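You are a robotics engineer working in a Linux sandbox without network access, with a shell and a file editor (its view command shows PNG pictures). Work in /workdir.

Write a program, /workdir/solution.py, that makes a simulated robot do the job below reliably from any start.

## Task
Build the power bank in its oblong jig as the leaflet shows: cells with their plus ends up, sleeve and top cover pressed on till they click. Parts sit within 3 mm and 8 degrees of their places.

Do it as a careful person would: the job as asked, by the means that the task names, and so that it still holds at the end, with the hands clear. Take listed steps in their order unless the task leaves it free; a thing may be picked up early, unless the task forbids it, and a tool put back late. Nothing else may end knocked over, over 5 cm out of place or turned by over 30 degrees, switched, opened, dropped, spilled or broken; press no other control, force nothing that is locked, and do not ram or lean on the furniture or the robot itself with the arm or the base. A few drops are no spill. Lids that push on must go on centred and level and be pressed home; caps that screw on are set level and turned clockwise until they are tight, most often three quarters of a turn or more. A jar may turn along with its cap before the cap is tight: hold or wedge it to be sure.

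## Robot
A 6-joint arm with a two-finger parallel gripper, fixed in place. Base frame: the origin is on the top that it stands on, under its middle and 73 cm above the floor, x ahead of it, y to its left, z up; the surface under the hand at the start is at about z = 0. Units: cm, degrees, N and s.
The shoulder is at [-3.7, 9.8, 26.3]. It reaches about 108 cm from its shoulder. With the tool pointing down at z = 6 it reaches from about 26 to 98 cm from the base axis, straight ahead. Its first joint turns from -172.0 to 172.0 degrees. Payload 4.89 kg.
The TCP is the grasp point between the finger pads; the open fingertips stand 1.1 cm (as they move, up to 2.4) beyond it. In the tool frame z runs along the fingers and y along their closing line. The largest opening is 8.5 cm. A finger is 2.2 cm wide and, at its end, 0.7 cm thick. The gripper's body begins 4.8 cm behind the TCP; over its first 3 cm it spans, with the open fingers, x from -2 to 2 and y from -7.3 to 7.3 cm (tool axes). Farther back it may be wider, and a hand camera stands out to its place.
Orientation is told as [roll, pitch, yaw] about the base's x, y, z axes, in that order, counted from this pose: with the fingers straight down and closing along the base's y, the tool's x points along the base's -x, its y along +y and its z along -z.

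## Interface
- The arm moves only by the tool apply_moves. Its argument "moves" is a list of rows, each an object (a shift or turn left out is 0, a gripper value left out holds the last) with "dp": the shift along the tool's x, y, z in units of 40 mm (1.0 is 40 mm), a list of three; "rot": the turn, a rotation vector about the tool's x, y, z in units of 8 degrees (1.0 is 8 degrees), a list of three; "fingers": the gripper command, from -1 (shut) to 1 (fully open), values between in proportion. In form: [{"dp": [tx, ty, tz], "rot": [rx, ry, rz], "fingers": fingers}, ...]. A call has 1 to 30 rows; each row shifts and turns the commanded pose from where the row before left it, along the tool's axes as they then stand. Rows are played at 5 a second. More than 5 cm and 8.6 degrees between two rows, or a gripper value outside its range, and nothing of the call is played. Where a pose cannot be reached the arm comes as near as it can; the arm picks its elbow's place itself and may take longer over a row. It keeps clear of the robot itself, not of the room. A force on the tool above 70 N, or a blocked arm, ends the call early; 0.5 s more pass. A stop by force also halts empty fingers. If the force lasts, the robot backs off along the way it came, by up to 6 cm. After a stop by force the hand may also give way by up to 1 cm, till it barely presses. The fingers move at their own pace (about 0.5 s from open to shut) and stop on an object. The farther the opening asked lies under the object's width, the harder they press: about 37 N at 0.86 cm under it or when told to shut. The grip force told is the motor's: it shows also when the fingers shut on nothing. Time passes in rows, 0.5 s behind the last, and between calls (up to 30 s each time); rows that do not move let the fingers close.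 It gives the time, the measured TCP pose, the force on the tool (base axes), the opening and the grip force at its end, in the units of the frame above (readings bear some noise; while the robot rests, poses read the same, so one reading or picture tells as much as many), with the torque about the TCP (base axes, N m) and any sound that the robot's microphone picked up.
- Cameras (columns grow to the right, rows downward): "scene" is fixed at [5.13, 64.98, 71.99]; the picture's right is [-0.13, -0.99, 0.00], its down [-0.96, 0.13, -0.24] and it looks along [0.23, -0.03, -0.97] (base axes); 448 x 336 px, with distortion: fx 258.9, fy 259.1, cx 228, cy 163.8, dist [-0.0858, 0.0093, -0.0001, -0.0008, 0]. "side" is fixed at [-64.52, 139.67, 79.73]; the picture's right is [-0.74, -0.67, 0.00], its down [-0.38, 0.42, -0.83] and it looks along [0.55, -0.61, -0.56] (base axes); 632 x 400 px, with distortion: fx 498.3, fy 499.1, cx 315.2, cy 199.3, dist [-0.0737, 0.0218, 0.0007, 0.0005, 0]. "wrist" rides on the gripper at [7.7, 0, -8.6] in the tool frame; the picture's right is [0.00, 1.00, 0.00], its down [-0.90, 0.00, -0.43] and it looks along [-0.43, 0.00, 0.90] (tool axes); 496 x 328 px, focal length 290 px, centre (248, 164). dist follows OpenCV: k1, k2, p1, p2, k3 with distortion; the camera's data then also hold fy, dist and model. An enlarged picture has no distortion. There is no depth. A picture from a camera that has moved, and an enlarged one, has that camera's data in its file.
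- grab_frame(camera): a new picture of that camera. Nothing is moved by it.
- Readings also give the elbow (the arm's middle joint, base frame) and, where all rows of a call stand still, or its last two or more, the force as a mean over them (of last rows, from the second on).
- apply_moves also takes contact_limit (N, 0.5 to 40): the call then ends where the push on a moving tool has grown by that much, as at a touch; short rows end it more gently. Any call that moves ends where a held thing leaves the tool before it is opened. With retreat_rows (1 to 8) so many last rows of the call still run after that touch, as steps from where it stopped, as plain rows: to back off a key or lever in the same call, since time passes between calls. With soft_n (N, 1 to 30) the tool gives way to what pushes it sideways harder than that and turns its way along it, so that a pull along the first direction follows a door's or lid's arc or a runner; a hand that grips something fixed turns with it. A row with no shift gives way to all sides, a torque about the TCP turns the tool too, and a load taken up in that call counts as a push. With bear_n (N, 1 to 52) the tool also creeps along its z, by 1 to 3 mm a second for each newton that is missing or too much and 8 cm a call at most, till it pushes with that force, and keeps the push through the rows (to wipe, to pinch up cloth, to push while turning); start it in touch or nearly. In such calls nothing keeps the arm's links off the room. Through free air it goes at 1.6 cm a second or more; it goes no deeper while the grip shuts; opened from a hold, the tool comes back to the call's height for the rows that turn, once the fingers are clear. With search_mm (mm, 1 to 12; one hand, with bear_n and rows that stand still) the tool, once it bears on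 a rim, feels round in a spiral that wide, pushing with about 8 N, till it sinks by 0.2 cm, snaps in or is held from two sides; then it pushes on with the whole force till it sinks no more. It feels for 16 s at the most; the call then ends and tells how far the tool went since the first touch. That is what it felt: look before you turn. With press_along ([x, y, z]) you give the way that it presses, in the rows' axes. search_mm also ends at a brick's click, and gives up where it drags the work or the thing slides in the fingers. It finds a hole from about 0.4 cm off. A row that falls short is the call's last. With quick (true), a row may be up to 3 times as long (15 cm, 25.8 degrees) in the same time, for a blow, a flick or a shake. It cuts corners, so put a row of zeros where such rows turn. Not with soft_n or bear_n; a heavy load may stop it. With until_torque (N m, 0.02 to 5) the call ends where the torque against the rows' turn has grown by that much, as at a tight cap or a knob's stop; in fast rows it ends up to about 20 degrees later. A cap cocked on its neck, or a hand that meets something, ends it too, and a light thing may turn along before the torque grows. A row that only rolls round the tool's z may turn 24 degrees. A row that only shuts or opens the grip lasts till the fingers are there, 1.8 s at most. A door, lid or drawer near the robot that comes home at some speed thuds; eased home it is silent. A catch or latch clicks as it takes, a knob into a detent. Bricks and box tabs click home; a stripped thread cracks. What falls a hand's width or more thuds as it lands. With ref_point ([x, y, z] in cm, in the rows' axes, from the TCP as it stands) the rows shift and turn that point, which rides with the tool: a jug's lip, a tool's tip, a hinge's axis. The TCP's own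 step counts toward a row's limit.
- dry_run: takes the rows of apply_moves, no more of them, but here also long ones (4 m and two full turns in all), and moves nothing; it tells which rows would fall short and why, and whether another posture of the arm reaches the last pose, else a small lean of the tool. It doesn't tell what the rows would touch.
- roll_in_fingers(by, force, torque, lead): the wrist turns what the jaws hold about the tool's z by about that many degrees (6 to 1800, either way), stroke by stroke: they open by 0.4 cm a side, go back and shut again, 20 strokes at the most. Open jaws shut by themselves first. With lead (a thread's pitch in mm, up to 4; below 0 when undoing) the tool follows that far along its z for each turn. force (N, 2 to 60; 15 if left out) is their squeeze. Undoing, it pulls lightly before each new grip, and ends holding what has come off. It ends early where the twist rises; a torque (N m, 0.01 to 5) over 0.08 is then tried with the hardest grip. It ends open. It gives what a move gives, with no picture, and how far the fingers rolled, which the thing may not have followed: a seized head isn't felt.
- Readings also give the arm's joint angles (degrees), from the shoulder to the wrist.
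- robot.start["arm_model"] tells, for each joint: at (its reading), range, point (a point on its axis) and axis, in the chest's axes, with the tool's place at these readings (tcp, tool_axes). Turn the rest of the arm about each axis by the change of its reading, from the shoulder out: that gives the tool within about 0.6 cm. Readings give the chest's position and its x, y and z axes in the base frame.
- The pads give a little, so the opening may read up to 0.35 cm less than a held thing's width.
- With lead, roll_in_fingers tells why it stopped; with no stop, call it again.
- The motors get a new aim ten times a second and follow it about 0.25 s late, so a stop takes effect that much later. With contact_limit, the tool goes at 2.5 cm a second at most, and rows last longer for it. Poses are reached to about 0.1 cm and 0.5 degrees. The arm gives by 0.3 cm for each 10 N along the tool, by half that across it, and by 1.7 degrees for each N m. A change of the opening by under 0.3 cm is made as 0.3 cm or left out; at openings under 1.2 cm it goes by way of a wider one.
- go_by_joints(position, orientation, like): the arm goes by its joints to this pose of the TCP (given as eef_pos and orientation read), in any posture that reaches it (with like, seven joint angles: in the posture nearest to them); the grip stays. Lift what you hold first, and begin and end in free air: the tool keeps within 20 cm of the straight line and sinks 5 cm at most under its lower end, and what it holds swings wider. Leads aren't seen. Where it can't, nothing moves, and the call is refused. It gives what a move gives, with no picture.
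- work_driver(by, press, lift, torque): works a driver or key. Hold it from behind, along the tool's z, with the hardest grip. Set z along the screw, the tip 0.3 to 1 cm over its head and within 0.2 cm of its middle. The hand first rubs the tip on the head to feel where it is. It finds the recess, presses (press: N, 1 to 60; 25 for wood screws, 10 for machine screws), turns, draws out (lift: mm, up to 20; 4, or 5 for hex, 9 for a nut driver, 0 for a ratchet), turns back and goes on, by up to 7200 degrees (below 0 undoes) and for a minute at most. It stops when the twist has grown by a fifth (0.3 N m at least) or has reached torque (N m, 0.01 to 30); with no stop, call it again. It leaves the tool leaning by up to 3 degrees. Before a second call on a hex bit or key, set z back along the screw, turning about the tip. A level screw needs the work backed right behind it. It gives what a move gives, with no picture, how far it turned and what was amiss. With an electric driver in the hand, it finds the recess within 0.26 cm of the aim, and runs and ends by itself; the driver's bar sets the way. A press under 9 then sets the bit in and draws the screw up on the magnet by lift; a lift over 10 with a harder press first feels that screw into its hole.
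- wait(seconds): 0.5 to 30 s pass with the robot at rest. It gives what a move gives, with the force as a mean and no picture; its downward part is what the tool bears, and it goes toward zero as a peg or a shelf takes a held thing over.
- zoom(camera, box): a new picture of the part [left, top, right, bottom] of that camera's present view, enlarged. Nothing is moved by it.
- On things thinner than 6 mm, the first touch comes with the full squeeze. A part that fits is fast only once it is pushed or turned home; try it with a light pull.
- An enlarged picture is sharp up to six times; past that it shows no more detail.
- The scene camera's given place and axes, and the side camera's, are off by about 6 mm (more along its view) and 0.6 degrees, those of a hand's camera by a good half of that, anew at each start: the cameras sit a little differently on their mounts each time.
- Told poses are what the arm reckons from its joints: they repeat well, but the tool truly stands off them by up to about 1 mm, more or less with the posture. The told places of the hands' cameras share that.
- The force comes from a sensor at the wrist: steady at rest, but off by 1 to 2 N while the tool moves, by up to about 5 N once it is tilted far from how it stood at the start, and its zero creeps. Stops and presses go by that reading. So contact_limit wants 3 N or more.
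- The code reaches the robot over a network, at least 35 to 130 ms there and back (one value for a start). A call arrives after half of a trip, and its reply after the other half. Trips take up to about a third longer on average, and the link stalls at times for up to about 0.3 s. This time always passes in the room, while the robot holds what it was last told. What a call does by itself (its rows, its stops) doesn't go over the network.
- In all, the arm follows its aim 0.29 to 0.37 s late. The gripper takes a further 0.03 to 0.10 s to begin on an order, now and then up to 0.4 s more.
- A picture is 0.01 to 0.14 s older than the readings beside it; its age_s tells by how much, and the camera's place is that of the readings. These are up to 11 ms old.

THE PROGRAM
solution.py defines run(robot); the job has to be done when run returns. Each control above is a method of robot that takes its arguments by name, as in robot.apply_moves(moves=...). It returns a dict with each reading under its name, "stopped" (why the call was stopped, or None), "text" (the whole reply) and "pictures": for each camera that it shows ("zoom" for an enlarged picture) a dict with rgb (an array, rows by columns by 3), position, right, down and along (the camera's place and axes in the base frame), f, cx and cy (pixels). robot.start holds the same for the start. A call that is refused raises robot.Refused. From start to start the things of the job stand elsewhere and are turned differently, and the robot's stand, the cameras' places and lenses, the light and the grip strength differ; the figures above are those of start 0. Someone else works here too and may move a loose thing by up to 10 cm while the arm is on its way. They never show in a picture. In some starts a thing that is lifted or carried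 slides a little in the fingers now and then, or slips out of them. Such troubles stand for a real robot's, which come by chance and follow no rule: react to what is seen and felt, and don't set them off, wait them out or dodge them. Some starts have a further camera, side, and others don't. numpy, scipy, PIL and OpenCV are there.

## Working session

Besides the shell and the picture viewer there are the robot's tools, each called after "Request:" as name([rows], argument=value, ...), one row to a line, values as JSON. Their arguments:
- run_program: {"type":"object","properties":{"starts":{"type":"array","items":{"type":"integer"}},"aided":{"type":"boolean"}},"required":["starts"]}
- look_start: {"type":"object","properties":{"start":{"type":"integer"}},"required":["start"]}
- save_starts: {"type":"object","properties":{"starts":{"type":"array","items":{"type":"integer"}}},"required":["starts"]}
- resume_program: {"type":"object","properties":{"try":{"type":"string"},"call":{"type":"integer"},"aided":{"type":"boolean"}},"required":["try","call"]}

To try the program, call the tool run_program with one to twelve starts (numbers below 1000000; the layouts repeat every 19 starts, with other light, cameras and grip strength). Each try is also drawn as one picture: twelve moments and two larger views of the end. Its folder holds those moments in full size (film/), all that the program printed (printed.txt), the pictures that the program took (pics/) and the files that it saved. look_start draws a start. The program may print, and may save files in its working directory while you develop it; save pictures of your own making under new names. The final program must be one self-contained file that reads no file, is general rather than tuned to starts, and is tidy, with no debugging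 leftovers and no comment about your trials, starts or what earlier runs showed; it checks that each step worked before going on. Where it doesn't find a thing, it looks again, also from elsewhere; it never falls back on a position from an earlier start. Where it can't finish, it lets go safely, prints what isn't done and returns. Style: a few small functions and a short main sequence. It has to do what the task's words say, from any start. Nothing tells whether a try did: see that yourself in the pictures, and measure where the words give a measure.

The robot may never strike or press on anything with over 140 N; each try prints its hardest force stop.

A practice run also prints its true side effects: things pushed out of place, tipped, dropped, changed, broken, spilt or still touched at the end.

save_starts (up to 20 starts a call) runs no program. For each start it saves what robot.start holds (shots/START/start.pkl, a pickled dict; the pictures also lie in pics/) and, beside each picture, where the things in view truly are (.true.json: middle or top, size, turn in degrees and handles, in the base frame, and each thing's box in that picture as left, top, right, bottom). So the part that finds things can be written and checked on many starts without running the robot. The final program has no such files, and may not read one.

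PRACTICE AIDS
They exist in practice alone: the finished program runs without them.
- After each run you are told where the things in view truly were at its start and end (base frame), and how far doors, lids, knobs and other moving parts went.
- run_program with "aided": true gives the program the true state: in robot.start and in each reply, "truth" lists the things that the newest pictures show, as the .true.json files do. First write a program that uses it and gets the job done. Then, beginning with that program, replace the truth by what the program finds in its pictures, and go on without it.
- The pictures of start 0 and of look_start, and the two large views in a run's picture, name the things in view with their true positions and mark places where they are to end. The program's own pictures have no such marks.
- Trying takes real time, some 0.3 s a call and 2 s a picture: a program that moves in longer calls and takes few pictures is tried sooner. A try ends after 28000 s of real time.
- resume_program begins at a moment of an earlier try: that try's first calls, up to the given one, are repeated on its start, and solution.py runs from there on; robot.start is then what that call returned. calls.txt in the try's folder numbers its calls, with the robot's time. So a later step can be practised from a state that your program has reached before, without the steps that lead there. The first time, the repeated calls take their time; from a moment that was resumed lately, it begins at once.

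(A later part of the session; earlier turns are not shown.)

```bash
cd /workdir && cat src/g_handling.py src/h_main.py dev/devlog.py tools/build.py tmp/mock.py tools/tr.py tools/fits.py
```

```text
# ------------------------------------------------------------------ handling

Grasp = namedtuple('Grasp', 'width T cost')
LEEWAY = 0.9
LEANS = range(-60, 61, 5)


def grasps(thing, leans):
    """Ways to grip a thing as it lies, with the tool's pose in the thing's own frame."""
    floor = thing.points()[:, 2].min() + 0.08
    for rank, grip in enumerate(thing.part.grips):
        for yaw, over in itertools.product(grip.yaws, (0, 90, 180, 270)):
            frame = pose(grip.height * UP, yaw, over)
            if over:
                frame = pose(max(grip.height, 1.45 * (thing.part in ROUND)) * UP, yaw, over) @ pose(-0.6 * UP)
            _, askew, upright, height = (thing.T @ frame)[2]
            if upright > 0.7 and abs(askew) < 0.6:
                frame = frame @ pose(max(0, 0.05 + abs(askew) * (grip.width + LEEWAY) / 2 - height) * UP)
                for lean in leans:
                    slope, _, _, height = (thing.T @ frame @ pose(pitch=lean) @ DOWN)[2]
                    aside = np.sign(slope) * np.clip(1.1 - max(0, height - floor) / (abs(slope) + 1e-6), 0, 1.1)
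                    T = frame @ pose(pitch=lean) @ DOWN @ pose((aside * (abs(slope) > 0.1), 0, -tip(grip.width)))
                    yield Grasp(grip.width, T, 0.5 * rank + abs(lean) / 20)


def ease(room, T, width):
    """The cost of bringing the open hand to a pose along its fingers; infinite where it is not free."""
    corners = apply(T, np.array([[x, y * width / 2, tip(width)] for x in (-1.1, 1.1) for y in (-1, 1)]))
    gap = 1.5 if T[2, 2] < -0.4 and corners[:, 2].min() > -0.3 else 0
    for back in (0, 2, 4.5):
        gap = gap and min(gap, room.gap(T @ pose(-back * UP), min(OPEN, width + LEEWAY)))
        if gap < 0.04:
            return np.inf
    return abs(joints(T)[5]) / 400 + 4 * abs(T[2, 1]) - gap


def plan(bench, room, thing, goals, leans):
    """The easiest grasp that can take a thing to one of some poses, with that pose, or None."""
    picks = []
    for grasp in grasps(thing, leans):
        T = thing.T @ grasp.T
        botches = sum(norm(between(T, tried) / [1, 1, 1, 15, 15, 15]) < 1 for tried in bench.botched)
        picks.append((grasp.cost + 2 * botches + ease(room, T, grasp.width), grasp))
    best, least, cheapest = None, np.inf, sorted(goals, key=lambda entry: entry[0])
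    for cost, grasp in sorted(picks, key=lambda entry: entry[0]):
        for extra, goal in cheapest:
            if cost + extra - 1.3 < least:
                total = cost + extra + ease(room, goal @ grasp.T, grasp.width)
                if total < least:
                    best, least = (grasp, goal), total
    return best


def pick(bench, thing, grasp):
    """Grips a thing, after a last look at it, and lifts it."""
    arm = bench.arm
    log('pick', thing.part.name, show(thing.T @ grasp.T @ DOWN), grasp.width)
    arm.grip(grasp.width + LEEWAY)
    bench.travel(thing.T @ grasp.T @ pose(-4.5 * UP))
    arm.settle(thing.T @ grasp.T @ pose(-3.5 * UP))
    view = bench.snap(thing.middle(), thing.size)
    T, support = fit(thing.part.solids, [view], thing.T, (0.1, 0.1, 0, 0, 0, 1), bench.screens(thing), pose(thing.middle()))
    note('pre', thing.part, [view], thing.T, T, support, bench.screens(thing))
    if support < 0.6 or norm(between(thing.T, T)[:3]) > 0.3:
        raise Trouble(f'the {thing.part.name} is no longer where it was')
    bench.botched.append(thing.T @ grasp.T)
    if not arm.line(thing.T @ grasp.T, contact_limit=6):
        raise Trouble(f'the fingers met something on their way to the {thing.part.name}')
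    arm.grip(0)
    log('  grip', arm.opening, grasp.width, arm.force)
    if abs(arm.opening - grasp.width) > 0.3:
        raise Trouble(f'the {thing.part.name} is not between the fingers')
    bench.botched.pop()
    bench.loose.remove(thing)
    lift = 2 + (max(0, bench.summit() - thing.points()[:, 2].min()) if bench.on_jig(thing) else 0)
    bench.held, arm.load, thing.T = thing, arm.opening, inv(arm.T) @ thing.T
    if not arm.line(raised(arm.aim, lift)):
        raise Trouble(f'the {thing.part.name} did not come up')


def check_hold(bench):
    """Sees how the held thing sits in the fingers. Tells how far it has slid."""
    arm, thing = bench.arm, bench.held
    arm.rest()
    view, guess = bench.snap(apply(arm.T, thing.middle()), thing.size + 1), arm.T @ thing.T
    fits = [fit(thing.part.solids, [view], guess, spread, axes=arm.T)
            for spread in ((0.1, 0.05, 0.1, 0.5, 1.5, 0.5), (0.25, 0.05, 0.3, 0.5, 5, 0.5), (0.5, 0.05, 0.6, 0.5, 12, 1))]
    T, support = fits[np.argmax([support - 0.04 * k for k, (_, support) in enumerate(fits)])]
    note('hand', thing.part, [view], guess, T, support)
    log('  in hand', between(arm.T, T @ inv(thing.T)), [s for _, s in fits], arm.opening)
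    if support < 0.5:
        raise Trouble(f'the {thing.part.name} has slid in the fingers')
    thing.T = inv(arm.T) @ T


def let_go(bench):
    """Opens the hand and draws it back."""
    arm, thing = bench.arm, bench.held
    arm.grip(arm.opening + LEEWAY)
    if thing:
        thing.T, bench.held = arm.T @ thing.T, None
        bench.loose.append(thing)
    back = arm.aim @ pose(-4.5 * UP)
    for _ in range(3):
        if arm.line(back):
            break


def bring(bench, goal, height):
    """Brings the held thing so high over a pose."""
    bench.travel(raised(goal, height) @ inv(bench.held.T))
    check_hold(bench)


def lower(bench, goal, height, force):
    """Lowers the held thing from a height until it touches. Tells how far over a pose it has stopped."""
    arm, thing = bench.arm, bench.held
    arm.settle(raised(goal, height) @ inv(thing.T))
    arm.line(raised(goal, -0.5 if force else 0) @ inv(thing.T), step=0.3, contact_limit=force or 6)
    log('  PUT', thing.part.name, between(goal, arm.T @ thing.T), arm.force, arm.snapped)
    return (arm.T @ thing.T)[2, 3] - goal[2, 3]


def press(bench):
    """Pushes the held thing down until it clicks."""
    arm = bench.arm
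    arm.rest()
    start = arm.force[2]
    for _ in range(25):
        if arm.snapped or arm.force[2] - start > 40 or not arm.play([raised(arm.aim, -0.15)]):
            break
        log('  press', (arm.T @ bench.held.T)[2, 3], arm.force, arm.snapped)
    arm.line(raised(arm.aim, arm.T[2, 3] - arm.aim[2, 3]))
    return arm.snapped


def free_places(bench, thing, attitude):
    """Poses on the free spots for a thing in some attitude, with costs. Lying, it is best put with its top to the arm."""
    tree, T = bench.room(thing).tree, thing.resting(attitude)
    radius, spots = norm(apply(T, thing.skin)[:, :2], axis=1).max(), []
    for at in bench.spots:
        gap = tree.query(at + UP)[0] - radius
        if gap > 0.8 and norm((at - bench.stack[0].middle())[:2]) > 13:
            spots.append((norm(at - thing.middle()) / 50 - min(gap, 8) / 4, at))
    spots.sort(key=lambda spot: spot[0])
    places = [(cost, pose(at, yaw) @ T) for cost, at in spots[:24:2] for yaw in range(0, 360, 30)]
    return [(cost + P[:2, 2] @ (P[:3, 3] - SHOULDER)[:2] / 20, P) for cost, P in places]


def rearrange(bench, thing):
    """Moves a thing to a free spot, upright or else as far turned up as can be. Tells whether there is a way."""
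    tilt = 90 if thing.part in ROUND + (SLEEVE,) else 65
    halfway = [pose(pitch=tilt), pose(roll=tilt)] if thing.T[2, 2] < -0.4 else []
    for attitude in [np.eye(4)] + halfway + [squared(thing.T)]:
        found = plan(bench, bench.room(thing), thing, free_places(bench, thing, attitude), LEANS)
        if found:
            log('rearrange', thing.part.name, show(found[1]), show(found[1] @ found[0].T @ DOWN))
            pick(bench, thing, found[0])
            bring(bench, found[1], 2.5)
            lower(bench, found[1], 1, 4)
            let_go(bench)
            return True
    return False


def make_way(bench, thing):
    """Moves a neighbour that keeps the hand from a thing. Tells whether there is one."""
    near = sorted((t for t in bench.loose if t is not thing), key=lambda t: norm(t.middle() - thing.middle()))[:3]
    for count in range(1, len(near) + 1):
        if plan(bench, bench.room(thing, *near[:count]), thing, [(0, thing.T)], LEANS):
            return any(bench.locate(t) and rearrange(bench, t) for t in near[count - 1::-1])
    return False


def drag(bench, thing):
    """Draws a thing that cannot be gripped into the open, under the shut fingertips. Tells whether there is a way."""
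    arm, room, X = bench.arm, bench.room(thing), thing.points()
    top, facing = np.r_[thing.middle()[:2], X[:, 2].max()], heading(thing.middle() - SHOULDER)
    touches = [pose(top, facing + turn, -lean) @ pose((1.1, 0, tip(0)), flip) @ DOWN for turn, lean, flip
               in itertools.product(range(-60, 61, 10), range(10, 61, 5), (0, 180))]
    T = min(touches, key=lambda T: ease(room, T, 0) + T[2, 2])
    shifts = [apply(pose(yaw=course), np.array([way, 0, 0])) for course in range(0, 360, 15) for way in (5, 9)]
    shifts = [shift for shift in shifts if all(room.gap(pose(k * shift) @ T, 0) > 0.5
              and room.tree.query(X + k * shift)[0].min() > 0.6 for k in (0.3, 0.6, 1))]
    if ease(room, T, 0) == np.inf or not shifts:
        return False
    shift = min(shifts, key=lambda s: norm((top + s - SHOULDER)[:2]) - min(room.tree.query(top + s)[0], 12))
    log('drag', thing.part.name, show(T @ DOWN), shift)
    arm.grip(0)
    bench.travel(T @ pose(-3 * UP))
    arm.line(T @ pose(-0.8 * UP))
    arm.line(raised(arm.aim, -1.5), step=0.3, contact_limit=5)
    log('  touch', between(T, arm.T), arm.force)
    arm.line(raised(arm.aim, -0.2))
    log('  bear', between(T, arm.T), arm.force)
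    arm.line(pose(shift) @ arm.aim, step=0.5)
    log('  dragged', show(arm.T @ DOWN), arm.force)
    arm.line(raised(arm.aim, 2))
    thing.T = pose(shift) @ thing.T
    return True


# ------------------------------------------------------------------ the job

def seat(bench, step):
    """The pose in which a step's part is to end."""
    jig, base = bench.stack[0], next(thing for thing in bench.stack if thing.part is step.base)
    yaw = heading(base.T[:3, 0]) + 180 * (base.T[:3, 0] @ jig.T[:3, 0] < 0)
    return pose((*base.T[:2, 3], jig.T[2, 3] + step.z), yaw) @ pose((step.x, step.y, 0))


def seats(bench, step):
    """Poses in which the part may be let go, with their costs. Between its neighbours a cell slides home by itself."""
    drops = {CELL.name: (0, 1.25), PLATE.name: (0, 0.35)}.get(step.part.name, (0,))
    return [(drop, raised(seat(bench, step), drop) @ pose(yaw=yaw)) for drop in drops for yaw in step.yaws]


def fetch(bench, step):
    """Takes up a step's part, first moving it or its neighbours if need be. Gives the pose to bring it to."""
    goals = seats(bench, step)
    for _ in range(7):
        things = [thing for thing in bench.loose if thing.part is step.part]
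        if not things:
            raise Trouble(f'the {step.part.name} is not to be seen')
        things.sort(key=lambda thing: norm(thing.middle() - bench.stack[0].middle()))
        thing = next((t for t in things if bench.on_jig(t) or plan(bench, bench.room(t), t, goals[::3], (0,))), things[0])
        if not bench.locate(thing):
            bench.loose.remove(thing)
            bench.doubted.append(thing)
            raise Trouble(f'the {step.part.name} is no longer where it was')
        found = plan(bench, bench.room(thing), thing, goals, (0,))
        if found:
            pick(bench, thing, found[0])
            return found[1]
        if not (rearrange(bench, thing) or make_way(bench, thing) or drag(bench, thing)):
            raise Trouble(f'the {step.part.name} cannot be gripped')
    raise Trouble(f'the {step.part.name} cannot be brought to its place')


def put_in(bench, step, goal):
    """Lowers the held part into its place, presses it on if it has to click, and lets go."""
    arm, dropping = bench.arm, goal[2, 3] > seat(bench, step)[2, 3] + 0.1
    height = bench.summit() + 0.5 - goal[2, 3]
    for _ in range(3):
        bring(bench, goal, height + 1.5)
        short, arm.snapped = height - 0.3, False
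        for _ in range(2):
            short = lower(bench, goal, short + 0.3, 0 if dropping else 4 if step.part in ROUND else 6)
            if (short < 0.4 and press(bench)) if step.part in CLICKING else short < 0.3:
                return let_go(bench)
        arm.line(raised(arm.aim, height + 1.5 - short), step=1)
    raise Trouble(f'the {step.part.name} does not go in')


def check_seat(bench, step):
    """Looks whether the part that was let go sits in its place, and counts it to the stack."""
    thing, place = bench.loose[-1], seat(bench, step)
    thing.T = raised(thing.T, place[2, 3] - thing.T[2, 3])
    seen = bench.locate(thing)
    miss = min((between(place @ pose(yaw=yaw), thing.T) for yaw in step.yaws), key=norm)
    log('PLACED', step.part.name, seen, miss, show(inv(bench.stack[0].T) @ thing.T))
    if not seen or norm(miss[:2]) > 0.35 or abs(miss[2]) > 0.25 or norm(miss[3:5]) > 6 or abs(miss[5]) > 8:
        raise Trouble(f'the {step.part.name} does not sit in its place')
    bench.stack.append(bench.loose.pop())


def free_hand(bench):
    """Puts down what the hand still holds, and draws it back."""
    arm, thing, room = bench.arm, bench.held, bench.room()
    try:
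        arm.rest()
        if arm.load:
            places = free_places(bench, thing, squared(arm.T @ thing.T))
            _, goal = min(places, key=lambda place: place[0] + ease(room, place[1] @ inv(thing.T), arm.load))
            bench.travel(raised(goal, 3) @ inv(thing.T))
            lower(bench, goal, 3, 4)
    except Trouble as trouble:
        log('TROUBLE in free_hand', trouble)
    if not arm.load:
        bench.held = None
    if arm.T[2, 3] < 20 or arm.load:
        let_go(bench)


def install(bench, step):
    """Builds in one part. After any trouble it looks over the whole bench again, from one place after another."""
    for aside in (None, 0, 0, 10, -10, 0, 15, -15, 0):
        try:
            if aside is not None:
                look_again(bench, aside)
            put_in(bench, step, fetch(bench, step))
            return check_seat(bench, step)
        except Trouble as trouble:
            log('TROUBLE', trouble)
            last = trouble
            free_hand(bench)
    raise last


def run(robot):
    bench = Bench(robot)
    try:
        get_to_know(bench)
        for step in LEAFLET:
            install(bench, step)
        bench.travel(links(above(bench.arm.T, 35))[0])
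        print('The power bank is built.')
    except (Trouble, robot.Refused) as trouble:
        missing = [step.part.name for step in LEAFLET[max(0, len(bench.stack) - 1):]]
        print(f'Stopped because {trouble}. Not built in: {", ".join(missing)}.')
    finally:  # dev
        dump()
import pickle, time
DEV = dict(surveys=[], stock=[], n=0, fits=[], robot=None, t0=time.time())
def log(*a):
    print('[%5.0f]' % (time.time() - DEV['t0']), *[np.round(np.asarray(x, float), 2).tolist() if isinstance(x, (np.ndarray, float, np.floating)) else x for x in a], file=open('log.txt', 'a'), flush=True)
def show(T):
    return np.r_[T[:3, 3], Rotation.from_matrix(T[:3, :3]).as_euler('xyz', degrees=True)[::-1]]
def overlay(view, solids, T, screens=()):
    im = (255 * (view.rgb[:, :, ::-1] / 255.) ** .75).astype(np.uint8).copy()
    X, D = visible_edges(view, solids, T, list(screens))
    if len(X):
        off, w = peaks(probe(view, X, D, lambda d: T @ twist(d), np.zeros(6), 6)[0], 1.2)
        for p, o, ww in zip(view.project(apply(T, X)), off, w):
            cv2.circle(im, tuple(np.rint(p * 16).astype(int).tolist()), 14, (0, 255, 0) if ww > 0 and abs(o) < 1.5 else (0, 0, 255), -1, cv2.LINE_AA, 4)
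    return im
def note(tag, part, views, guess, T, support, screens=()):
    DEV['n'] += 1
    log('fit%03d' % DEV['n'], tag, part.name, show(T), 'sup', support, 'd', between(guess, T))
    if views[0].rgb.shape[1] > 600: return
    ims = [overlay(v, part.solids, T, screens) for v in views[:4]]
    ims = [cv2.resize(i, (496, 328)) for i in ims]
    cv2.imwrite('fit%03d_%s_%s.jpg' % (DEV['n'], tag, part.name.split()[-1]), np.hstack(ims), [cv2.IMWRITE_JPEG_QUALITY, 88])
    DEV['fits'].append(dict(n=DEV['n'], tag=tag, part=part.name, guess=guess, T=T, support=support, screens=[([tuple(s) for s in S], P) for S, P in screens],
                            views=[pack(v) for v in views if v.rgb.shape[1] < 600]))
def pack(v):
    return dict(rgb=np.clip(v.rgb + 0.5, 0, 255).astype(np.uint8), tool=v.tool, T=v.T, f=v.f, centre=v.centre, opening=v.opening, given=v.given)
def keep(bench, pairs):
    DEV['surveys'].append(dict(pairs=[[pack(v) for v in pair] for pair in pairs], fixtures=bench.fixtures.astype(np.float32), spots=bench.spots, mount=bench.mount,
        stack=[(t.part.name, t.T) for t in bench.stack], loose=[(t.part.name, t.T) for t in bench.loose]))
def dump():
    pickle.dump(DEV['fits'], open('fits.pkl', 'wb'))
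    pickle.dump(DEV['surveys'], open('surveys.pkl', 'wb'))


import sys, glob, re
mode = sys.argv[1] if len(sys.argv) > 1 else 'dev'
extra = sys.argv[2:]
files = sorted(glob.glob('/workdir/src/*.py'))
text = ''.join(open(f).read() for f in files)
if mode == 'final':
    text = ''.join(l for l in text.splitlines(True) if not re.match(r'\s*(log|note|dump)\(', l) and not l.rstrip().endswith('# dev'))
    text = text.rstrip() + '\n'
else:
    text += '\n\n' + open('/workdir/dev/devlog.py').read() + ''.join(open(f).read() for f in extra)
open('/workdir/solution.py' if mode != 'lib' else '/workdir/dev/lib.py', 'w').write(text)
print(mode, len(text.splitlines()), 'lines')
import sys,time,os; sys.path[:0]=['/workdir/tools']
from sv import *
os.chdir('/workdir/tmp')
def bench_of(L):
    d=pickle.load(open(f'/workdir/tmp/stock{L}.pkl','rb'))
    b=Bench.__new__(Bench); b.stack=[Thing(JIG,d['J'])]; b.furniture=d['furniture']; b.doubted=[]; b.botched=[]; b.held=None; b.mount=CAMERA
    b.loose=[Thing(PARTS[n],T) for n,T in d['loose']]
    for t in b.loose:
        u=min((u for u in d['truth'] if NAMES.get(u['name']) is t.part),key=lambda u:norm(t.middle()-u['centre']))
        sh=np.array(u['centre'])-t.middle()
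        if norm(sh)>1: 
            t.T=pose(sh*[1,1,0])@t.T; b.furniture=b.furniture[distance(t.part.solids, apply(inv(t.T), b.furniture)) > 1.3]
        if t.part is not BOARD or abs(t.T[2,2])>.999:
            t.T=pose(t.middle()*[1,1,0]+UP*(t.part is PLATE))@t.resting(squared(t.T))
    jig=b.stack[0]
    tall = apply(inv(jig.T), b.furniture[b.furniture[:, 2] > 14])
    if np.median(tall[:, 1]) < 0: jig.T = jig.T @ pose(yaw=180)
    corners = np.concatenate([jig.points()] + [thing.middle()[None] for thing in b.loose])
    sides = ConvexHull(corners[:, :2]).equations
    grid = apply(jig.T, np.mgrid[-40:41:2, -24:25:2, 0:1].reshape(3, -1).T) * [1, 1, 0]
    b.spots = [at for at in grid if (sides @ [*at[:2], 1]).max() < -1 and 40 < norm((at - SHOULDER)[:2]) < 85]
    b.locate=lambda t: True; b.travel=lambda T: EV.append(('drag',round(angle(T[:3,2],-UP)),0)); b.arm=NS(grip=lambda o:0,line=lambda *a,**k:1,aim=np.eye(4),T=np.eye(4),force=0)
    return b
EV=[]
def m_pick(b,t,g):
    b.loose.remove(t); b.held=t; EV.append((t.part.name,round(angle((t.T@g.T)[:3,2],-UP)),round(b.room().gap(t.T@g.T,min(OPEN,g.width+LEEWAY)),2)))
def m_lower(b,goal,h,f): b.held.T=goal; EV[-1]+=('moved',)
def m_let(b): b.loose.append(b.held); b.held=None
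lib.bring=lambda *a:0; lib.pick=m_pick; lib.lower=m_lower; lib.let_go=m_let; lib.log=lambda *a:None
if __name__=='__main__':
  for L in map(int,sys.argv[1:]):
    b=bench_of(L); EV.clear(); t0=time.time(); fails=[]
    for step in LEAFLET:
        try:
            goal=fetch(b,step); t=b.held; b.held=None
            pass
        except Trouble as e:
            t=next(t for t in b.loose if t.part is step.part); b.loose.remove(t); goal=seat(b,step); fails.append((str(e),np.round(t.middle()-SHOULDER).tolist()))
        t.T=raised(goal,seat(b,step)[2,3]-goal[2,3]); b.stack.append(t)
    print(L,round(time.time()-t0),[e for e in EV if len(e)>3 or e[2]<.3],'FAIL' if fails else '',fails or '',flush=True)
import sys,re,glob
for pat in sys.argv[1:]:
  for d in sorted(glob.glob(f'/workdir/runs/{pat}*')):
    L=open(d+'/log.txt').read().splitlines(); print('==',d.split('/')[-1],L[-1][:7])
    for i,l in enumerate(L):
        l=l.replace('np.float64','')
        show='TROUBLE' in l or ('stop:' in l and 'changed by as much' not in l) or ('heard' in l and 'snap' not in l) or re.search(r'\] +(drag|touch|bear|dragged)',l)
        m=re.search(r'PUT (\D+) (\[.*?\])',l)
        if m and eval(m.group(2))[2]>.3: show=True
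        m=re.search(r'in hand (\[.*?\])',l)
        if m and (max(map(abs,eval(m.group(1))[:3]))>.25 or max(map(abs,eval(m.group(1))[3:]))>3): show=True
        if show: print(i,re.sub(r'(\.\d\d)\d+',r'\1',l)[:190])
import sys, pickle, numpy as np, cv2
sys.path[:0]=['/workdir/dev','/workdir/tools']
import lib
from lib import *
from mont import mont
PARTS={p.name:p for p in vars(lib).values() if isinstance(p,Part)}
def scr(L): return [([Solid(*s) for s in S],P) for S,P in L]
def mkview(v, bench=None):
    from types import SimpleNamespace as NS
    b=bench or NS(mount=inv(v['tool'])@v['T']); b.arm=NS(T=v['tool'],opening=v.get('opening',8.5)); G=v.get('given',v['T'])
    return View(dict(rgb=v['rgb'],f=v['f'],cx=v['centre'][0]+.5,cy=v['centre'][1]+.5,right=G[:3,0],down=G[:3,1],along=G[:3,2],position=G[:3,3]),b)
def load(run):
    F=pickle.load(open(f'/workdir/runs/{run}/fits.pkl','rb'))
    return {f['n']:f for f in F}
def raw(v): return (255*(v['rgb'][:,:,::-1]/255.)**.75).astype(np.uint8)
if __name__=='__main__':
    F=load(sys.argv[1]); ims=[]
    for n in sys.argv[2:]:
        f=F[int(n)]
        for v in f['views']:
            ims+= [raw(v), overlay(mkview(v),PARTS[f['part']].solids,f['T'],scr(f['screens']))]
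    mont(ims,'/workdir/tmp/a.png',4,0.9)
```

```bash
cd /workdir && cat tools/sv.py && python3 tools/build.py lib && python3 tools/build.py dev && (python3 tmp/mock.py 0 1 2 3 4 5 6 7 8 9 > tmp/m1.txt 2>&1 & python3 tmp/mock.py 10 11 12 13 14 15 16 17 18 > tmp/m2.txt 2>&1; wait; cat tmp/m1.txt tmp/m2.txt)
```

```text
import sys,glob,json
sys.path[:0]=['/workdir/tools']
from fits import *
from types import SimpleNamespace as NS
RUNS={int(f.split('start')[1].split('/')[0])%19:f for f in sorted(glob.glob('/workdir/runs/01[67]_*/survey.pkl'))}
NAMES = {'black bottom cap': CAP, 'yellow cell spacer': LOWER, 'green round cell': CELL, 'orange cell spacer': UPPER, 'blue contact plate': PLATE,
         'green converter board': BOARD, 'red push cap': PUSHER, 'white torch lens': LENS, 'teal case sleeve': SLEEVE, 'black top cover': COVER}
def survey_of(L, calibrated=True):
    d=pickle.load(open(RUNS[L],'rb')); b=NS(mount=d['mount'] if calibrated else CAMERA)
    pairs=[[mkview(v,b) for v in p] for p in d['pairs']]
    vs=[(v,w) for p,q in zip(pairs,d['pairs']) for v,w in zip(p,q)]
    off=np.eye(4); off[:3,:3]=Rotation.from_matrix([v.tool[:3,:3].T@w['tool'][:3,:3] for v,w in vs]).mean().as_matrix(); b.mount=off@b.mount
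    T={}
    for s in (L,L+19,L+38):
        for f in glob.glob(f'/workdir/shots/{s}/pics/*.true.json'):
            for t in json.load(open(f))['things']: T[(t['name'],tuple(np.round(t['centre'],0)))]=t
    return pairs,d['jig'],list(T.values())
lib 1271 lines
dev 1271 lines
0 33 [('yellow spacer', 20, np.float64(2.0), 'moved'), ('cell', 15, np.float64(3.71), 'moved'), ('push cap', 10, np.float64(1.59), 'moved'), ('sleeve', 40, np.float64(1.87), 'moved')]  
1 34 [('cell', 0, np.float64(2.74), 'moved'), ('yellow spacer', 35, np.float64(2.72), 'moved'), ('sleeve', 25, np.float64(0.1), 'moved')]  
2 35 [('bottom cap', 0, np.float64(0.12)), ('lens', 10, np.float64(4.15), 'moved'), ('sleeve', 30, np.float64(2.85), 'moved'), ('sleeve', 25, np.float64(4.65), 'moved')]  
3 32 [('contact plate', 35, np.float64(2.2), 'moved'), ('board', 15, np.float64(5.59), 'moved'), ('push cap', 10, np.float64(4.65), 'moved'), ('drag', 40, 0), ('sleeve', 25, np.float64(3.63), 'moved'), ('sleeve', 25, np.float64(4.65), 'moved')]  
4 33 [('lens', 5, np.float64(7.25), 'moved'), ('sleeve', 25, np.float64(2.16), 'moved'), ('sleeve', 25, np.float64(4.65), 'moved')]  
5 31 [('lens', 5, np.float64(1.78), 'moved'), ('push cap', 10, np.float64(2.84), 'moved'), ('sleeve', 25, np.float64(2.3), 'moved')]  
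6 30 [('yellow spacer', 20, np.float64(2.05), 'moved'), ('cell', 10, np.float64(4.25), 'moved'), ('cell', 5, np.float64(9.0), 'moved'), ('sleeve', 30, np.float64(0.65), 'moved')]  
7 33 [('yellow spacer', 5, np.float64(6.78), 'moved'), ('cell', 5, np.float64(4.01), 'moved'), ('cell', 15, np.float64(4.47), 'moved'), ('sleeve', 25, np.float64(0.35), 'moved')]  
8 29 [('lens', 20, np.float64(1.55), 'moved'), ('sleeve', 30, np.float64(2.54), 'moved'), ('sleeve', 25, np.float64(4.65), 'moved')]  
9 27 [('yellow spacer', 15, np.float64(6.72), 'moved'), ('cell', 15, np.float64(4.54), 'moved'), ('sleeve', 25, np.float64(3.86), 'moved')]  
10 30 [('contact plate', 10, np.float64(2.01), 'moved'), ('drag', 50, 0), ('board', 5, np.float64(1.28), 'moved'), ('sleeve', 25, np.float64(3.52), 'moved')]  
11 32 [('orange spacer', 15, np.float64(3.14), 'moved'), ('contact plate', 10, np.float64(4.87), 'moved'), ('sleeve', 5, np.float64(2.87), 'moved'), ('sleeve', 30, np.float64(0.18), 'moved')]  
12 36 [('lens', 20, np.float64(4.65), 'moved'), ('sleeve', 0, np.float64(4.26), 'moved'), ('sleeve', 30, np.float64(2.62), 'moved')]  
13 34 [('lens', 15, np.float64(5.46), 'moved'), ('sleeve', 25, np.float64(4.65), 'moved')]  
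14 27 [('lens', 15, np.float64(5.76), 'moved'), ('sleeve', 0, np.float64(6.76), 'moved'), ('sleeve', 25, np.float64(4.65), 'moved')]  
15 27 [('contact plate', 15, np.float64(6.68), 'moved'), ('push cap', 30, np.float64(0.98), 'moved'), ('drag', 35, 0), ('sleeve', 30, np.float64(4.57), 'moved')]  
16 26 [('lens', 15, np.float64(6.43), 'moved'), ('sleeve', 25, np.float64(1.39), 'moved'), ('sleeve', 25, np.float64(4.65), 'moved')]  
17 35 [('contact plate', 10, np.float64(6.51), 'moved'), ('drag', 25, 0), ('sleeve', 20, np.float64(2.15), 'moved'), ('sleeve', 25, np.float64(4.65), 'moved')]  
18 34 [('lens', 20, np.float64(1.41), 'moved'), ('sleeve', 25, np.float64(3.0), 'moved'), ('sleeve', 25, np.float64(4.65), 'moved'), ('top cover', 20, np.float64(3.84), 'moved')]  
```

Request:
run_program(starts=[5,10,9,6,7,8,11,12])

```text
start 5: the program ran to its end; ended at 1315 s after 815 calls; force stops 0; side effects: none; picture: runs/020_start5/film.png
truly, at the start (base frame, cm): black bottom cap middle [78.3, -2.8, 0.9], turned -167.0 degrees; yellow cell spacer middle [35.0, 9.1, 1.1], turned 156.0 degrees; green round cell middle [60.4, 22.3, 3.3], turned -161.0 degrees; green round cell middle [60.2, 1.0, 3.3], turned -113.0 degrees; green round cell middle [48.1, 7.5, 3.3], turned -108.0 degrees; green round cell middle [49.0, 29.4, 3.3], turned 92.0 degrees; green round cell middle [41.1, -4.2, 3.3], turned 47.0 degrees; green round cell middle [52.7, -4.6, 3.3], turned 18.0 degrees; orange cell spacer middle [81.6, 5.2, 1.4], turned -12.0 degrees; blue contact plate middle [91.3, -5.5, 1.2], turned 14.0 degrees; green converter board middle [63.3, 7.2, 1.6], turned 157.0 degrees; red push cap middle [99.3, 20.2, 1.0], turned -44.0 degrees;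 white torch lens middle [98.9, 9.0, 0.9], turned 53.0 degrees; teal case sleeve middle [83.3, 23.6, 2.7], turned -24.0 degrees; black top cover middle [67.9, -2.6, 0.6], turned -61.0 degrees
truly, at the end (base frame, cm): black bottom cap middle [68.0, 14.5, 1.9], turned 180.0 degrees; yellow cell spacer middle [68.0, 14.6, 2.5], turned -180.0 degrees; green round cell middle [68.0, 13.5, 4.8], turned -103.0 degrees; green round cell middle [70.1, 15.6, 4.8], turned 135.0 degrees; green round cell middle [68.0, 15.6, 4.8], turned -4.0 degrees; green round cell middle [65.9, 13.5, 4.8], turned 84.0 degrees; green round cell middle [70.1, 13.5, 4.8], turned 52.0 degrees; green round cell middle [65.9, 15.6, 4.8], turned 46.0 degrees; orange cell spacer middle [68.0, 14.6, 8.3], turned 0.0 degrees; blue contact plate middle [68.0, 14.6, 8.5], turned 0.0 degrees; green converter board middle [68.0, 14.6, 9.8], turned 0.0 degrees; red push cap middle [70.1, 14.6, 10.2], turned -12.0 degrees; white torch lens middle [65.9, 14.6, 10.1], turned -2.0 degrees; teal case sleeve middle [68.0, 14.5, 6.3], turned 0.0 degrees; black top cover middle [68.0, 14.5, 10.5], turned 0.0 degrees; leaflet middle [74.4, 43.2, 13.3], turned -6.0 degrees
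solution.py:1159: UserWarning: Gimbal lock detected. Setting third angle to zero since it is not possible to uniquely determine all angles.
  if not (rearrange(bench, thing) or make_way(bench, thing) or drag(bench, thing)):
solution.py:624: UserWarning: Gimbal lock detected. Setting third angle to zero since it is not possible to uniquely determine all angles.
  note('refine', thing.part, views, thing.T, T, support, screens)
solution.py:987: UserWarning: Gimbal lock detected. Setting third angle to zero since it is not possible to uniquely determine all angles.
  note('pre', thing.part, [view], thing.T, T, support, bench.screens(thing))
The power bank is built.

start 10: the program ran to its end; ended at 1440 s after 1023 calls; force stops 1, the hardest at 70 N; side effects: none; picture: runs/020_start10/film.png
truly, at the start (base frame, cm): black bottom cap middle [66.5, -2.9, 0.9], turned 122.0 degrees; yellow cell spacer middle [55.8, -4.3, 1.1], turned 17.0 degrees; green round cell middle [50.9, 2.5, 3.3], turned 164.0 degrees; green round cell middle [48.7, 12.3, 3.3], turned 100.0 degrees; green round cell middle [54.7, 26.6, 3.3], turned -126.0 degrees; green round cell middle [59.6, 7.3, 3.3], turned 23.0 degrees; green round cell middle [79.4, 24.2, 3.3], turned 131.0 degrees; green round cell middle [61.1, 26.7, 3.3], turned 73.0 degrees; orange cell spacer middle [90.2, 9.8, 1.4], turned -11.0 degrees; blue contact plate middle [100.9, -3.7, 1.2], turned -22.0 degrees; green converter board middle [101.3, 34.5, 1.1], turned 104.0 degrees; red push cap middle [68.7, 16.9, 1.0], turned 174.0 degrees; white torch lens middle [71.7, 6.1, 0.9], turned 85.0 degrees; teal case sleeve middle [86.1, -1.0, 2.7], turned -142.0 degrees; black top cover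 middle [89.6, 24.4, 0.6], turned 37.0 degrees; leaflet middle [22.0, 44.4, 13.3], turned 0.0 degrees
truly, at the end (base frame, cm): black bottom cap middle [78.0, 14.5, 1.9], turned 180.0 degrees; yellow cell spacer middle [78.0, 14.5, 2.5], turned 0.0 degrees; green round cell middle [80.1, 15.6, 4.8], turned 178.0 degrees; green round cell middle [80.1, 13.4, 4.8], turned 86.0 degrees; green round cell middle [75.9, 15.5, 4.8], turned -135.0 degrees; green round cell middle [78.0, 15.5, 4.8], turned 127.0 degrees; green round cell middle [78.0, 13.4, 4.8], turned 47.0 degrees; green round cell middle [75.9, 13.4, 4.8], turned 82.0 degrees; orange cell spacer middle [78.0, 14.5, 8.3], turned 0.0 degrees; blue contact plate middle [78.0, 14.5, 8.5], turned 0.0 degrees; green converter board middle [78.0, 14.5, 9.8], turned 0.0 degrees; red push cap middle [80.1, 14.5, 10.2], turned 170.0 degrees; white torch lens middle [76.0, 14.5, 10.1], turned 69.0 degrees; teal case sleeve middle [78.0, 14.5, 6.3], turned 0.0 degrees; black top cover middle [78.0, 14.5, 10.5], turned 180.0 degrees; wooden cell block middle [59.0, 17.0, 0.8], turned 0.0 degrees
The power bank is built.

start 9: the program ran to its end; ended at 1781 s after 1439 calls; force stops 0; side effects: none; picture: runs/020_start9/film.png
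truly, at the start (base frame, cm): black bottom cap middle [26.7, 83.9, 0.9], turned -101.0 degrees; yellow cell spacer middle [0.5, 96.6, 1.1], turned 164.0 degrees; green round cell middle [4.3, 77.6, 3.3], turned -74.0 degrees; green round cell middle [-1.0, 70.4, 3.3], turned 45.0 degrees; green round cell middle [-6.7, 70.3, 3.3], turned -137.0 degrees; green round cell middle [27.3, 95.1, 3.3], turned -90.0 degrees; green round cell middle [7.4, 83.6, 3.3], turned 43.0 degrees; green round cell middle [7.2, 60.9, 3.3], turned -175.0 degrees; orange cell spacer middle [0.0, 61.5, 1.4], turned 121.0 degrees; blue contact plate middle [0.0, 51.3, 1.2], turned -64.0 degrees; green converter board middle [15.9, 54.3, 2.1], turned -71.0 degrees; red push cap middle [-6.8, 59.9, 1.0], turned -69.0 degrees; white torch lens middle [4.8, 70.1, 0.9], turned 174.0 degrees; teal case sleeve middle [1.8, 34.9, 2.7], turned -86.0 degrees; black top cover middle [18.7, 52.4, 0.6], turned -105.0 degrees; yellow current meter middle [28.0, 24.7, 5.6], turned -90.0 degrees
truly, at the end (base frame, cm): black bottom cap middle [14.5, 72.0, 1.9], turned -90.0 degrees; yellow cell spacer middle [14.5, 72.0, 2.5], turned -90.0 degrees; green round cell middle [13.5, 72.0, 4.8], turned -135.0 degrees; green round cell middle [15.6, 74.1, 4.8], turned 42.0 degrees; green round cell middle [13.5, 69.9, 4.8], turned -150.0 degrees; green round cell middle [15.6, 69.9, 4.8], turned -129.0 degrees; green round cell middle [13.5, 74.1, 4.8], turned 72.0 degrees; green round cell middle [15.6, 72.0, 4.8], turned 110.0 degrees; orange cell spacer middle [14.5, 72.0, 8.3], turned 90.0 degrees; blue contact plate middle [-1.5, 82.0, 0.2], turned 46.0 degrees; green converter board middle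 [14.5, 72.0, 9.4], turned -91.0 degrees; red push cap middle [-6.8, 59.9, 1.0], turned -69.0 degrees; white torch lens middle [4.8, 70.1, 0.9], turned 174.0 degrees; teal case sleeve middle [1.8, 34.9, 2.7], turned -86.0 degrees; black top cover middle [19.2, 52.5, 0.6], turned -105.0 degrees; wooden cell block middle [17.0, 91.0, 0.8], turned -90.0 degrees
Stopped because the contact plate is not between the fingers. Not built in: contact plate, board, lens, push cap, sleeve, top cover.

start 6: the program ran to its end; ended at 1413 s after 1359 calls; force stops 0; side effects: none; picture: runs/020_start6/film.png
truly, at the start (base frame, cm): black bottom cap middle [5.8, 79.4, 0.9], turned 176.0 degrees; yellow cell spacer middle [13.9, 98.7, 1.1], turned 141.0 degrees; green round cell middle [-3.8, 84.9, 3.3], turned 144.0 degrees; green round cell middle [27.7, 72.1, 3.3], turned -54.0 degrees; green round cell middle [30.2, 87.3, 3.3], turned 120.0 degrees; green round cell middle [-5.3, 92.3, 3.3], turned 167.0 degrees; green round cell middle [25.8, 93.9, 3.3], turned 136.0 degrees; green round cell middle [26.8, 55.1, 3.3], turned 64.0 degrees; orange cell spacer middle [-6.9, 66.3, 1.4], turned -87.0 degrees; blue contact plate middle [13.8, 55.1, 1.2], turned -90.0 degrees; green converter board middle [14.9, 45.6, 1.1], turned 111.0 degrees; red push cap middle [1.3, 68.7, 1.0], turned 160.0 degrees; white torch lens middle [22.1, 73.0, 0.9], turned -82.0 degrees; teal case sleeve middle [27.2, 47.9, 2.7], turned -79.0 degrees; black top cover middle [2.3, 62.6, 0.6], turned 169.0 degrees; leaflet middle [45.9, 66.1, 13.3], turned -88.0 degrees
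truly, at the end (base frame, cm): black bottom cap middle [14.5, 67.0, 1.9], turned -90.0 degrees; yellow cell spacer middle [14.5, 66.9, 2.5], turned -90.0 degrees; green round cell middle [15.5, 67.0, 4.8], turned 61.0 degrees; green round cell middle [30.5, 69.8, 0.9], turned 50.0 degrees; green round cell middle [13.5, 69.1, 4.8], turned 157.0 degrees; green round cell middle [-5.3, 92.3, 3.3], turned 167.0 degrees; green round cell middle [25.8, 93.9, 3.3], turned 136.0 degrees; green round cell middle [13.5, 66.9, 4.8], turned -14.0 degrees; orange cell spacer middle [-6.9, 66.3, 1.4], turned -87.0 degrees; blue contact plate middle [13.8, 55.1, 1.2], turned -90.0 degrees; green converter board middle [14.9, 45.6, 1.1], turned 111.0 degrees; red push cap middle [1.3, 68.7, 1.0], turned 160.0 degrees; white torch lens middle [22.1, 73.0, 0.9], turned -82.0 degrees; teal case sleeve middle [27.2, 47.9, 2.7], turned -79.0 degrees; black top cover middle [2.3, 62.6, 0.6], turned 169.0 degrees; leaflet middle [45.9, 66.1, 13.3], turned -88.0 degrees
solution.py:624: UserWarning: Gimbal lock detected. Setting third angle to zero since it is not possible to uniquely determine all angles.
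  note('refine', thing.part, views, thing.T, T, support, screens)
solution.py:987: UserWarning: Gimbal lock detected. Setting third angle to zero since it is not possible to uniquely determine all angles.
  note('pre', thing.part, [view], thing.T, T, support, bench.screens(thing))
Stopped because the fingers met something on their way to the cell. Not built in: cell, cell, cell, orange spacer, contact plate, board, lens, push cap, sleeve, top cover.

start 7: the program ran to its end; ended at 2267 s after 1990 calls; force stops 0; side effects: none; picture: runs/020_start7/film.png
truly, at the start (base frame, cm): black bottom cap middle [5.5, 86.2, 0.9], turned 167.0 degrees; yellow cell spacer middle [-5.3, 92.6, 1.1], turned 4.0 degrees; green round cell middle [25.2, 76.3, 3.3], turned 67.0 degrees; green round cell middle [28.3, 95.1, 3.3], turned 42.0 degrees; green round cell middle [21.5, 61.7, 3.3], turned -33.0 degrees; green round cell middle [9.4, 92.8, 3.3], turned -64.0 degrees; green round cell middle [28.6, 80.7, 3.3], turned -108.0 degrees; green round cell middle [4.7, 78.4, 3.3], turned 24.0 degrees; orange cell spacer middle [-3.6, 63.8, 1.4], turned 12.0 degrees; blue contact plate middle [2.5, 41.3, 1.2], turned -105.0 degrees; green converter board middle [-0.9, 50.6, 1.1], turned -95.0 degrees; red push cap middle [-4.4, 71.1, 1.0], turned 46.0 degrees; white torch lens middle [26.0, 53.2, 0.9], turned 81.0 degrees; teal case sleeve middle [25.2, 38.6, 2.7], turned 86.0 degrees; black top cover middle [18.3, 53.4, 0.6], turned 6.0 degrees; yellow current meter middle [28.0, 24.7, 5.6], turned -90.0 degrees
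truly, at the end (base frame, cm): black bottom cap middle [14.5, 72.0, 1.9], turned 90.0 degrees; yellow cell spacer middle [14.5, 72.0, 2.5], turned -90.0 degrees; green round cell middle [13.4, 72.0, 4.8], turned 7.0 degrees; green round cell middle [15.5, 69.9, 4.8], turned -15.0 degrees; green round cell middle [13.4, 74.1, 4.8], turned 10.0 degrees; green round cell middle [13.4, 69.9, 4.8], turned -40.0 degrees; green round cell middle [15.5, 74.1, 4.8], turned -101.0 degrees; green round cell middle [15.5, 72.0, 4.8], turned -53.0 degrees; orange cell spacer middle [14.4, 72.0, 8.3], turned 90.0 degrees; blue contact plate middle [14.4, 72.0, 8.5], turned -90.0 degrees; green converter board middle [14.4, 72.0, 9.8], turned -90.0 degrees; red push cap middle [14.4, 69.9, 10.2], turned 57.0 degrees; white torch lens middle [14.4, 74.1, 10.1], turned 94.0 degrees; teal case sleeve middle [14.5, 72.0, 6.3], turned 90.0 degrees; black top cover middle [14.5, 72.0, 10.5], turned 90.0 degrees; leaflet middle [42.6, 80.9, 13.3], turned -92.0 degrees
solution.py:624: UserWarning: Gimbal lock detected. Setting third angle to zero since it is not possible to uniquely determine all angles.
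  note('refine', thing.part, views, thing.T, T, support, screens)
solution.py:1159: UserWarning: Gimbal lock detected. Setting third angle to zero since it is not possible to uniquely determine all angles.
  if not (rearrange(bench, thing) or make_way(bench, thing) or drag(bench, thing)):
solution.py:987: UserWarning: Gimbal lock detected. Setting third angle to zero since it is not possible to uniquely determine all angles.
  note('pre', thing.part, [view], thing.T, T, support, bench.screens(thing))
The power bank is built.

start 8: the program ran to its end; ended at 989 s after 639 calls; force stops 0; side effects: none; picture: runs/020_start8/film.png
truly, at the start (base frame, cm): black bottom cap middle [81.4, 7.2, 0.9], turned 159.0 degrees; yellow cell spacer middle [47.4, 31.6, 1.1], turned 170.0 degrees; green round cell middle [47.7, 2.9, 3.3], turned 167.0 degrees; green round cell middle [46.8, -5.6, 3.3], turned 29.0 degrees; green round cell middle [39.7, 9.2, 3.3], turned 108.0 degrees; green round cell middle [60.6, 21.0, 3.3], turned -71.0 degrees; green round cell middle [40.4, -6.7, 3.3], turned -1.0 degrees; green round cell middle [65.9, 26.3, 3.3], turned 160.0 degrees; orange cell spacer middle [61.4, 0.4, 1.4], turned -80.0 degrees; blue contact plate middle [95.1, 0.5, 1.2], turned 5.0 degrees; green converter board middle [84.0, 22.5, 1.9], turned 49.0 degrees; red push cap middle [71.1, 0.4, 1.0], turned 59.0 degrees; white torch lens middle [106.3, 7.8, 0.9], turned 85.0 degrees; teal case sleeve middle [102.1, 19.6, 2.7], turned 52.0 degrees; black top cover middle [87.6, 19.4, 0.6], turned 18.0 degrees; wooden cell block middle [49.0, 17.0, 0.8], turned 0.0 degrees
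truly, at the end (base frame, cm): black bottom cap middle [68.0, 14.5, 1.9], turned -180.0 degrees; yellow cell spacer middle [68.0, 14.6, 2.5], turned -180.0 degrees; green round cell middle [65.9, 13.5, 4.8], turned -163.0 degrees; green round cell middle [70.1, 13.5, 4.8], turned 36.0 degrees; green round cell middle [65.9, 15.6, 4.8], turned 115.0 degrees; green round cell middle [68.0, 13.5, 4.8], turned -153.0 degrees; green round cell middle [70.2, 15.6, 4.8], turned 36.0 degrees; green round cell middle [68.0, 15.6, 4.8], turned -117.0 degrees; orange cell spacer middle [68.0, 14.6, 8.3], turned 0.0 degrees; blue contact plate middle [68.0, 14.6, 8.5], turned 0.0 degrees; green converter board middle [68.0, 14.5, 9.8], turned 0.0 degrees; red push cap middle [70.1, 14.5, 10.2], turned 72.0 degrees; white torch lens middle [65.9, 14.5, 10.1], turned 11.0 degrees; teal case sleeve middle [68.0, 14.5, 6.3], turned -180.0 degrees; black top cover middle [68.0, 14.5, 10.5], turned 0.0 degrees; leaflet middle [74.9, 41.2, 13.3], turned -2.0 degrees
The power bank is built.

start 11: the program ran to its end; ended at 1051 s after 641 calls; force stops 0; side effects: none; picture: runs/020_start11/film.png
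truly, at the start (base frame, cm): black bottom cap middle [67.1, 1.5, 0.9], turned 176.0 degrees; yellow cell spacer middle [36.4, 22.6, 1.1], turned 51.0 degrees; green round cell middle [52.2, 27.0, 3.3], turned 99.0 degrees; green round cell middle [47.2, 4.2, 3.3], turned -113.0 degrees; green round cell middle [52.0, 8.8, 3.3], turned -10.0 degrees; green round cell middle [65.3, 25.6, 3.3], turned 84.0 degrees; green round cell middle [39.6, -1.7, 3.3], turned 67.0 degrees; green round cell middle [49.6, -6.1, 3.3], turned 33.0 degrees; orange cell spacer middle [96.6, 34.1, 1.4], turned 126.0 degrees; blue contact plate middle [101.0, 11.9, 1.2], turned 3.0 degrees; green converter board middle [73.0, 24.7, 1.1], turned 142.0 degrees; red push cap middle [74.1, 6.1, 1.0], turned -22.0 degrees; white torch lens middle [59.1, 24.8, 0.9], turned -53.0 degrees; teal case sleeve middle [85.1, 21.8, 2.7], turned -78.0 degrees; black top cover middle [84.6, 9.2, 0.6], turned 105.0 degrees; leaflet middle [65.9, 41.9, 13.3], turned -7.0 degrees
truly, at the end (base frame, cm): black bottom cap middle [68.0, 14.5, 1.9], turned -180.0 degrees; yellow cell spacer middle [68.0, 14.5, 2.5], turned 0.0 degrees; green round cell middle [65.9, 13.5, 4.8], turned 98.0 degrees; green round cell middle [65.9, 15.6, 4.8], turned -98.0 degrees; green round cell middle [68.0, 15.6, 4.8], turned 86.0 degrees; green round cell middle [68.0, 13.5, 4.8], turned -3.0 degrees; green round cell middle [70.1, 15.6, 4.8], turned 90.0 degrees; green round cell middle [70.1, 13.5, 4.8], turned 48.0 degrees; orange cell spacer middle [68.0, 14.5, 8.3], turned -180.0 degrees; blue contact plate middle [68.0, 14.6, 8.5], turned 0.0 degrees; green converter board middle [68.0, 14.6, 9.8], turned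 0.0 degrees; red push cap middle [70.1, 14.6, 10.2], turned -15.0 degrees; white torch lens middle [65.9, 14.5, 10.1], turned -67.0 degrees; teal case sleeve middle [68.0, 14.5, 6.3], turned -180.0 degrees; black top cover middle [68.0, 14.5, 10.5], turned -180.0 degrees; leaflet middle [65.9, 41.9, 13.3], turned -7.0 degrees
The power bank is built.

start 12: the program ran to its end; ended at 1451 s after 1001 calls; force stops 0; side effects: none; picture: runs/020_start12/film.png
truly, at the start (base frame, cm): black bottom cap middle [62.4, -0.7, 0.9], turned 11.0 degrees; yellow cell spacer middle [46.2, 38.8, 1.1], turned -26.0 degrees; green round cell middle [52.9, -7.4, 3.3], turned 155.0 degrees; green round cell middle [43.3, 4.5, 3.3], turned -26.0 degrees; green round cell middle [52.9, 7.4, 3.3], turned 103.0 degrees; green round cell middle [50.5, 26.5, 3.3], turned -58.0 degrees; green round cell middle [75.0, 9.7, 3.3], turned -175.0 degrees; green round cell middle [38.2, 16.0, 3.3], turned -129.0 degrees; orange cell spacer middle [74.4, 0.5, 1.4], turned 108.0 degrees; blue contact plate middle [84.5, 4.3, 1.2], turned 18.0 degrees; green converter board middle [58.3, 5.3, 1.1], turned 164.0 degrees; red push cap middle [50.6, 1.7, 1.0], turned -85.0 degrees; white torch lens middle [105.4, 8.7, 0.9], turned -36.0 degrees; teal case sleeve middle [90.3, 20.6, 2.7], turned -93.0 degrees; black top cover middle [75.8, 25.4, 0.6], turned 25.0 degrees; wooden cell block middle [49.0, 17.0, 0.8], turned 0.0 degrees
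truly, at the end (base frame, cm): black bottom cap middle [68.0, 14.5, 1.9], turned 0.0 degrees; yellow cell spacer middle [68.0, 14.6, 2.5], turned 0.0 degrees; green round cell middle [65.9, 15.6, 4.8], turned 180.0 degrees; green round cell middle [70.1, 13.5, 4.8], turned -25.0 degrees; green round cell middle [68.0, 15.6, 4.8], turned -156.0 degrees; green round cell middle [65.8, 13.5, 4.8], turned -64.0 degrees; green round cell middle [68.0, 13.5, 4.8], turned 111.0 degrees; green round cell middle [70.1, 15.6, 4.8], turned -134.0 degrees; orange cell spacer middle [68.0, 14.5, 8.3], turned 180.0 degrees; blue contact plate middle [68.0, 14.5, 8.5], turned 0.0 degrees; green converter board middle [68.0, 14.5, 9.8], turned 0.0 degrees; red push cap middle [70.1, 14.5, 10.2], turned -69.0 degrees; white torch lens middle [65.9, 14.5, 10.1], turned -40.0 degrees; teal case sleeve middle [68.0, 14.5, 6.3], turned 180.0 degrees; black top cover middle [68.0, 14.5, 10.5], turned 0.0 degrees; leaflet middle [75.6, 44.6, 13.3], turned 9.0 degrees
The power bank is built.
```

```bash
cd /workdir; python3 tools/tr.py 020_start9 020_start6 020_start10
```

```text
== 020_start9 [ 1752]
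152 [  531]    heard : thud
155 [  531] TROUBLE a part has slipped out of the fingers
188 [ 1016] TROUBLE a part has slipped out of the fingers
207 [ 1215] TROUBLE the contact plate is no longer where it was
221 [ 1264] TROUBLE a part has slipped out of the fingers
237 [ 1434] TROUBLE the fingers met something on their way to the contact plate
250 [ 1490] TROUBLE the fingers met something on their way to the contact plate
269 [ 1549] TROUBLE the contact plate does not sit in its place
288 [ 1696] TROUBLE the contact plate is not between the fingers
301 [ 1752] TROUBLE the contact plate is not between the fingers
== 020_start6 [ 1104]
67 [  254]   PUT yellow spacer [-0.07, -0.09, 0.48, 0.05, 0.06, -0.18] [-0.4, 0.3, 0.6] False
69 [  256]   PUT yellow spacer [-0.03, 0.03, 0.55, 0.44, -0.44, 0.02] [-0.1, -0.2, 1.5] False
73 [  261]   PUT yellow spacer [-0.02, -0.0, 0.48, 0.11, 0.07, 0.11] [0.0, 1.1, 1.1] False
83 [  280] TROUBLE a part has slipped out of the fingers
137 [  490] TROUBLE the fingers met something on their way to the cell
155 [  570] TROUBLE the fingers met something on their way to the cell
173 [  646] TROUBLE the fingers met something on their way to the cell
191 [  726] TROUBLE the fingers met something on their way to the cell
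209 [  810] TROUBLE the fingers met something on their way to the cell
227 [  900] TROUBLE the fingers met something on their way to the cell
245 [  979] TROUBLE the fingers met something on their way to the cell
263 [ 1042] TROUBLE the fingers met something on their way to the cell
281 [ 1104] TROUBLE the fingers met something on their way to the cell
== 020_start10 [ 1071]
75 [  299] TROUBLE a part has slipped out of the fingers
164 [  632] TROUBLE the contact plate is not between the fingers
189 [  752] drag board [100.86, 33.51, 4.6, -110.04, 50.0, -0.0] [-4.5, -7.79, 0.0]
191 [  755]   touch [-0.4, -0.03, -0.46, -0.19, 0.0, -0.09] [-2.2, -1.5, -0.8]
192 [  755]   bear [-0.41, -0.04, -0.46, -0.29, 0.1, -0.09] [-3.4, -1.5, 1.9]
193 [  757]   dragged [96.08, 25.11, 4.35, -110.0, 50.0, 0.3] [-2.2, -1.6, -2.2]
195 [  763] TROUBLE the board is no longer where it was
208 [  882] drag board [99.67, 31.73, 4.83, 68.83, -30.0, 0.0] [-3.54, -3.54, 0.0]
210 [  884]   touch [0.43, -0.07, -0.23, -0.04, 0.2, -0.24] [-1.1, -1.2, 0.1]
211 [  884]   bear [0.43, -0.07, -0.22, 0.01, 0.1, -0.32] [-2.6, -1.0, 2.6]
212 [  885]   dragged [95.97, 27.82, 4.8, 69.2, -30.0, -0.3] [-1.0, -0.4, 1.8]
271 [ 1017]   in hand [-0.01, 0.03, 2.21, 0.89, 0.49, 0.09] [(0.40), (0.48), (0.89)] 5.4
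273 [ 1021]   PUT sleeve [0.07, 0.05, 0.39, 0.41, 0.29, -0.13] [-2.1, 0.0, -1.6] False
```

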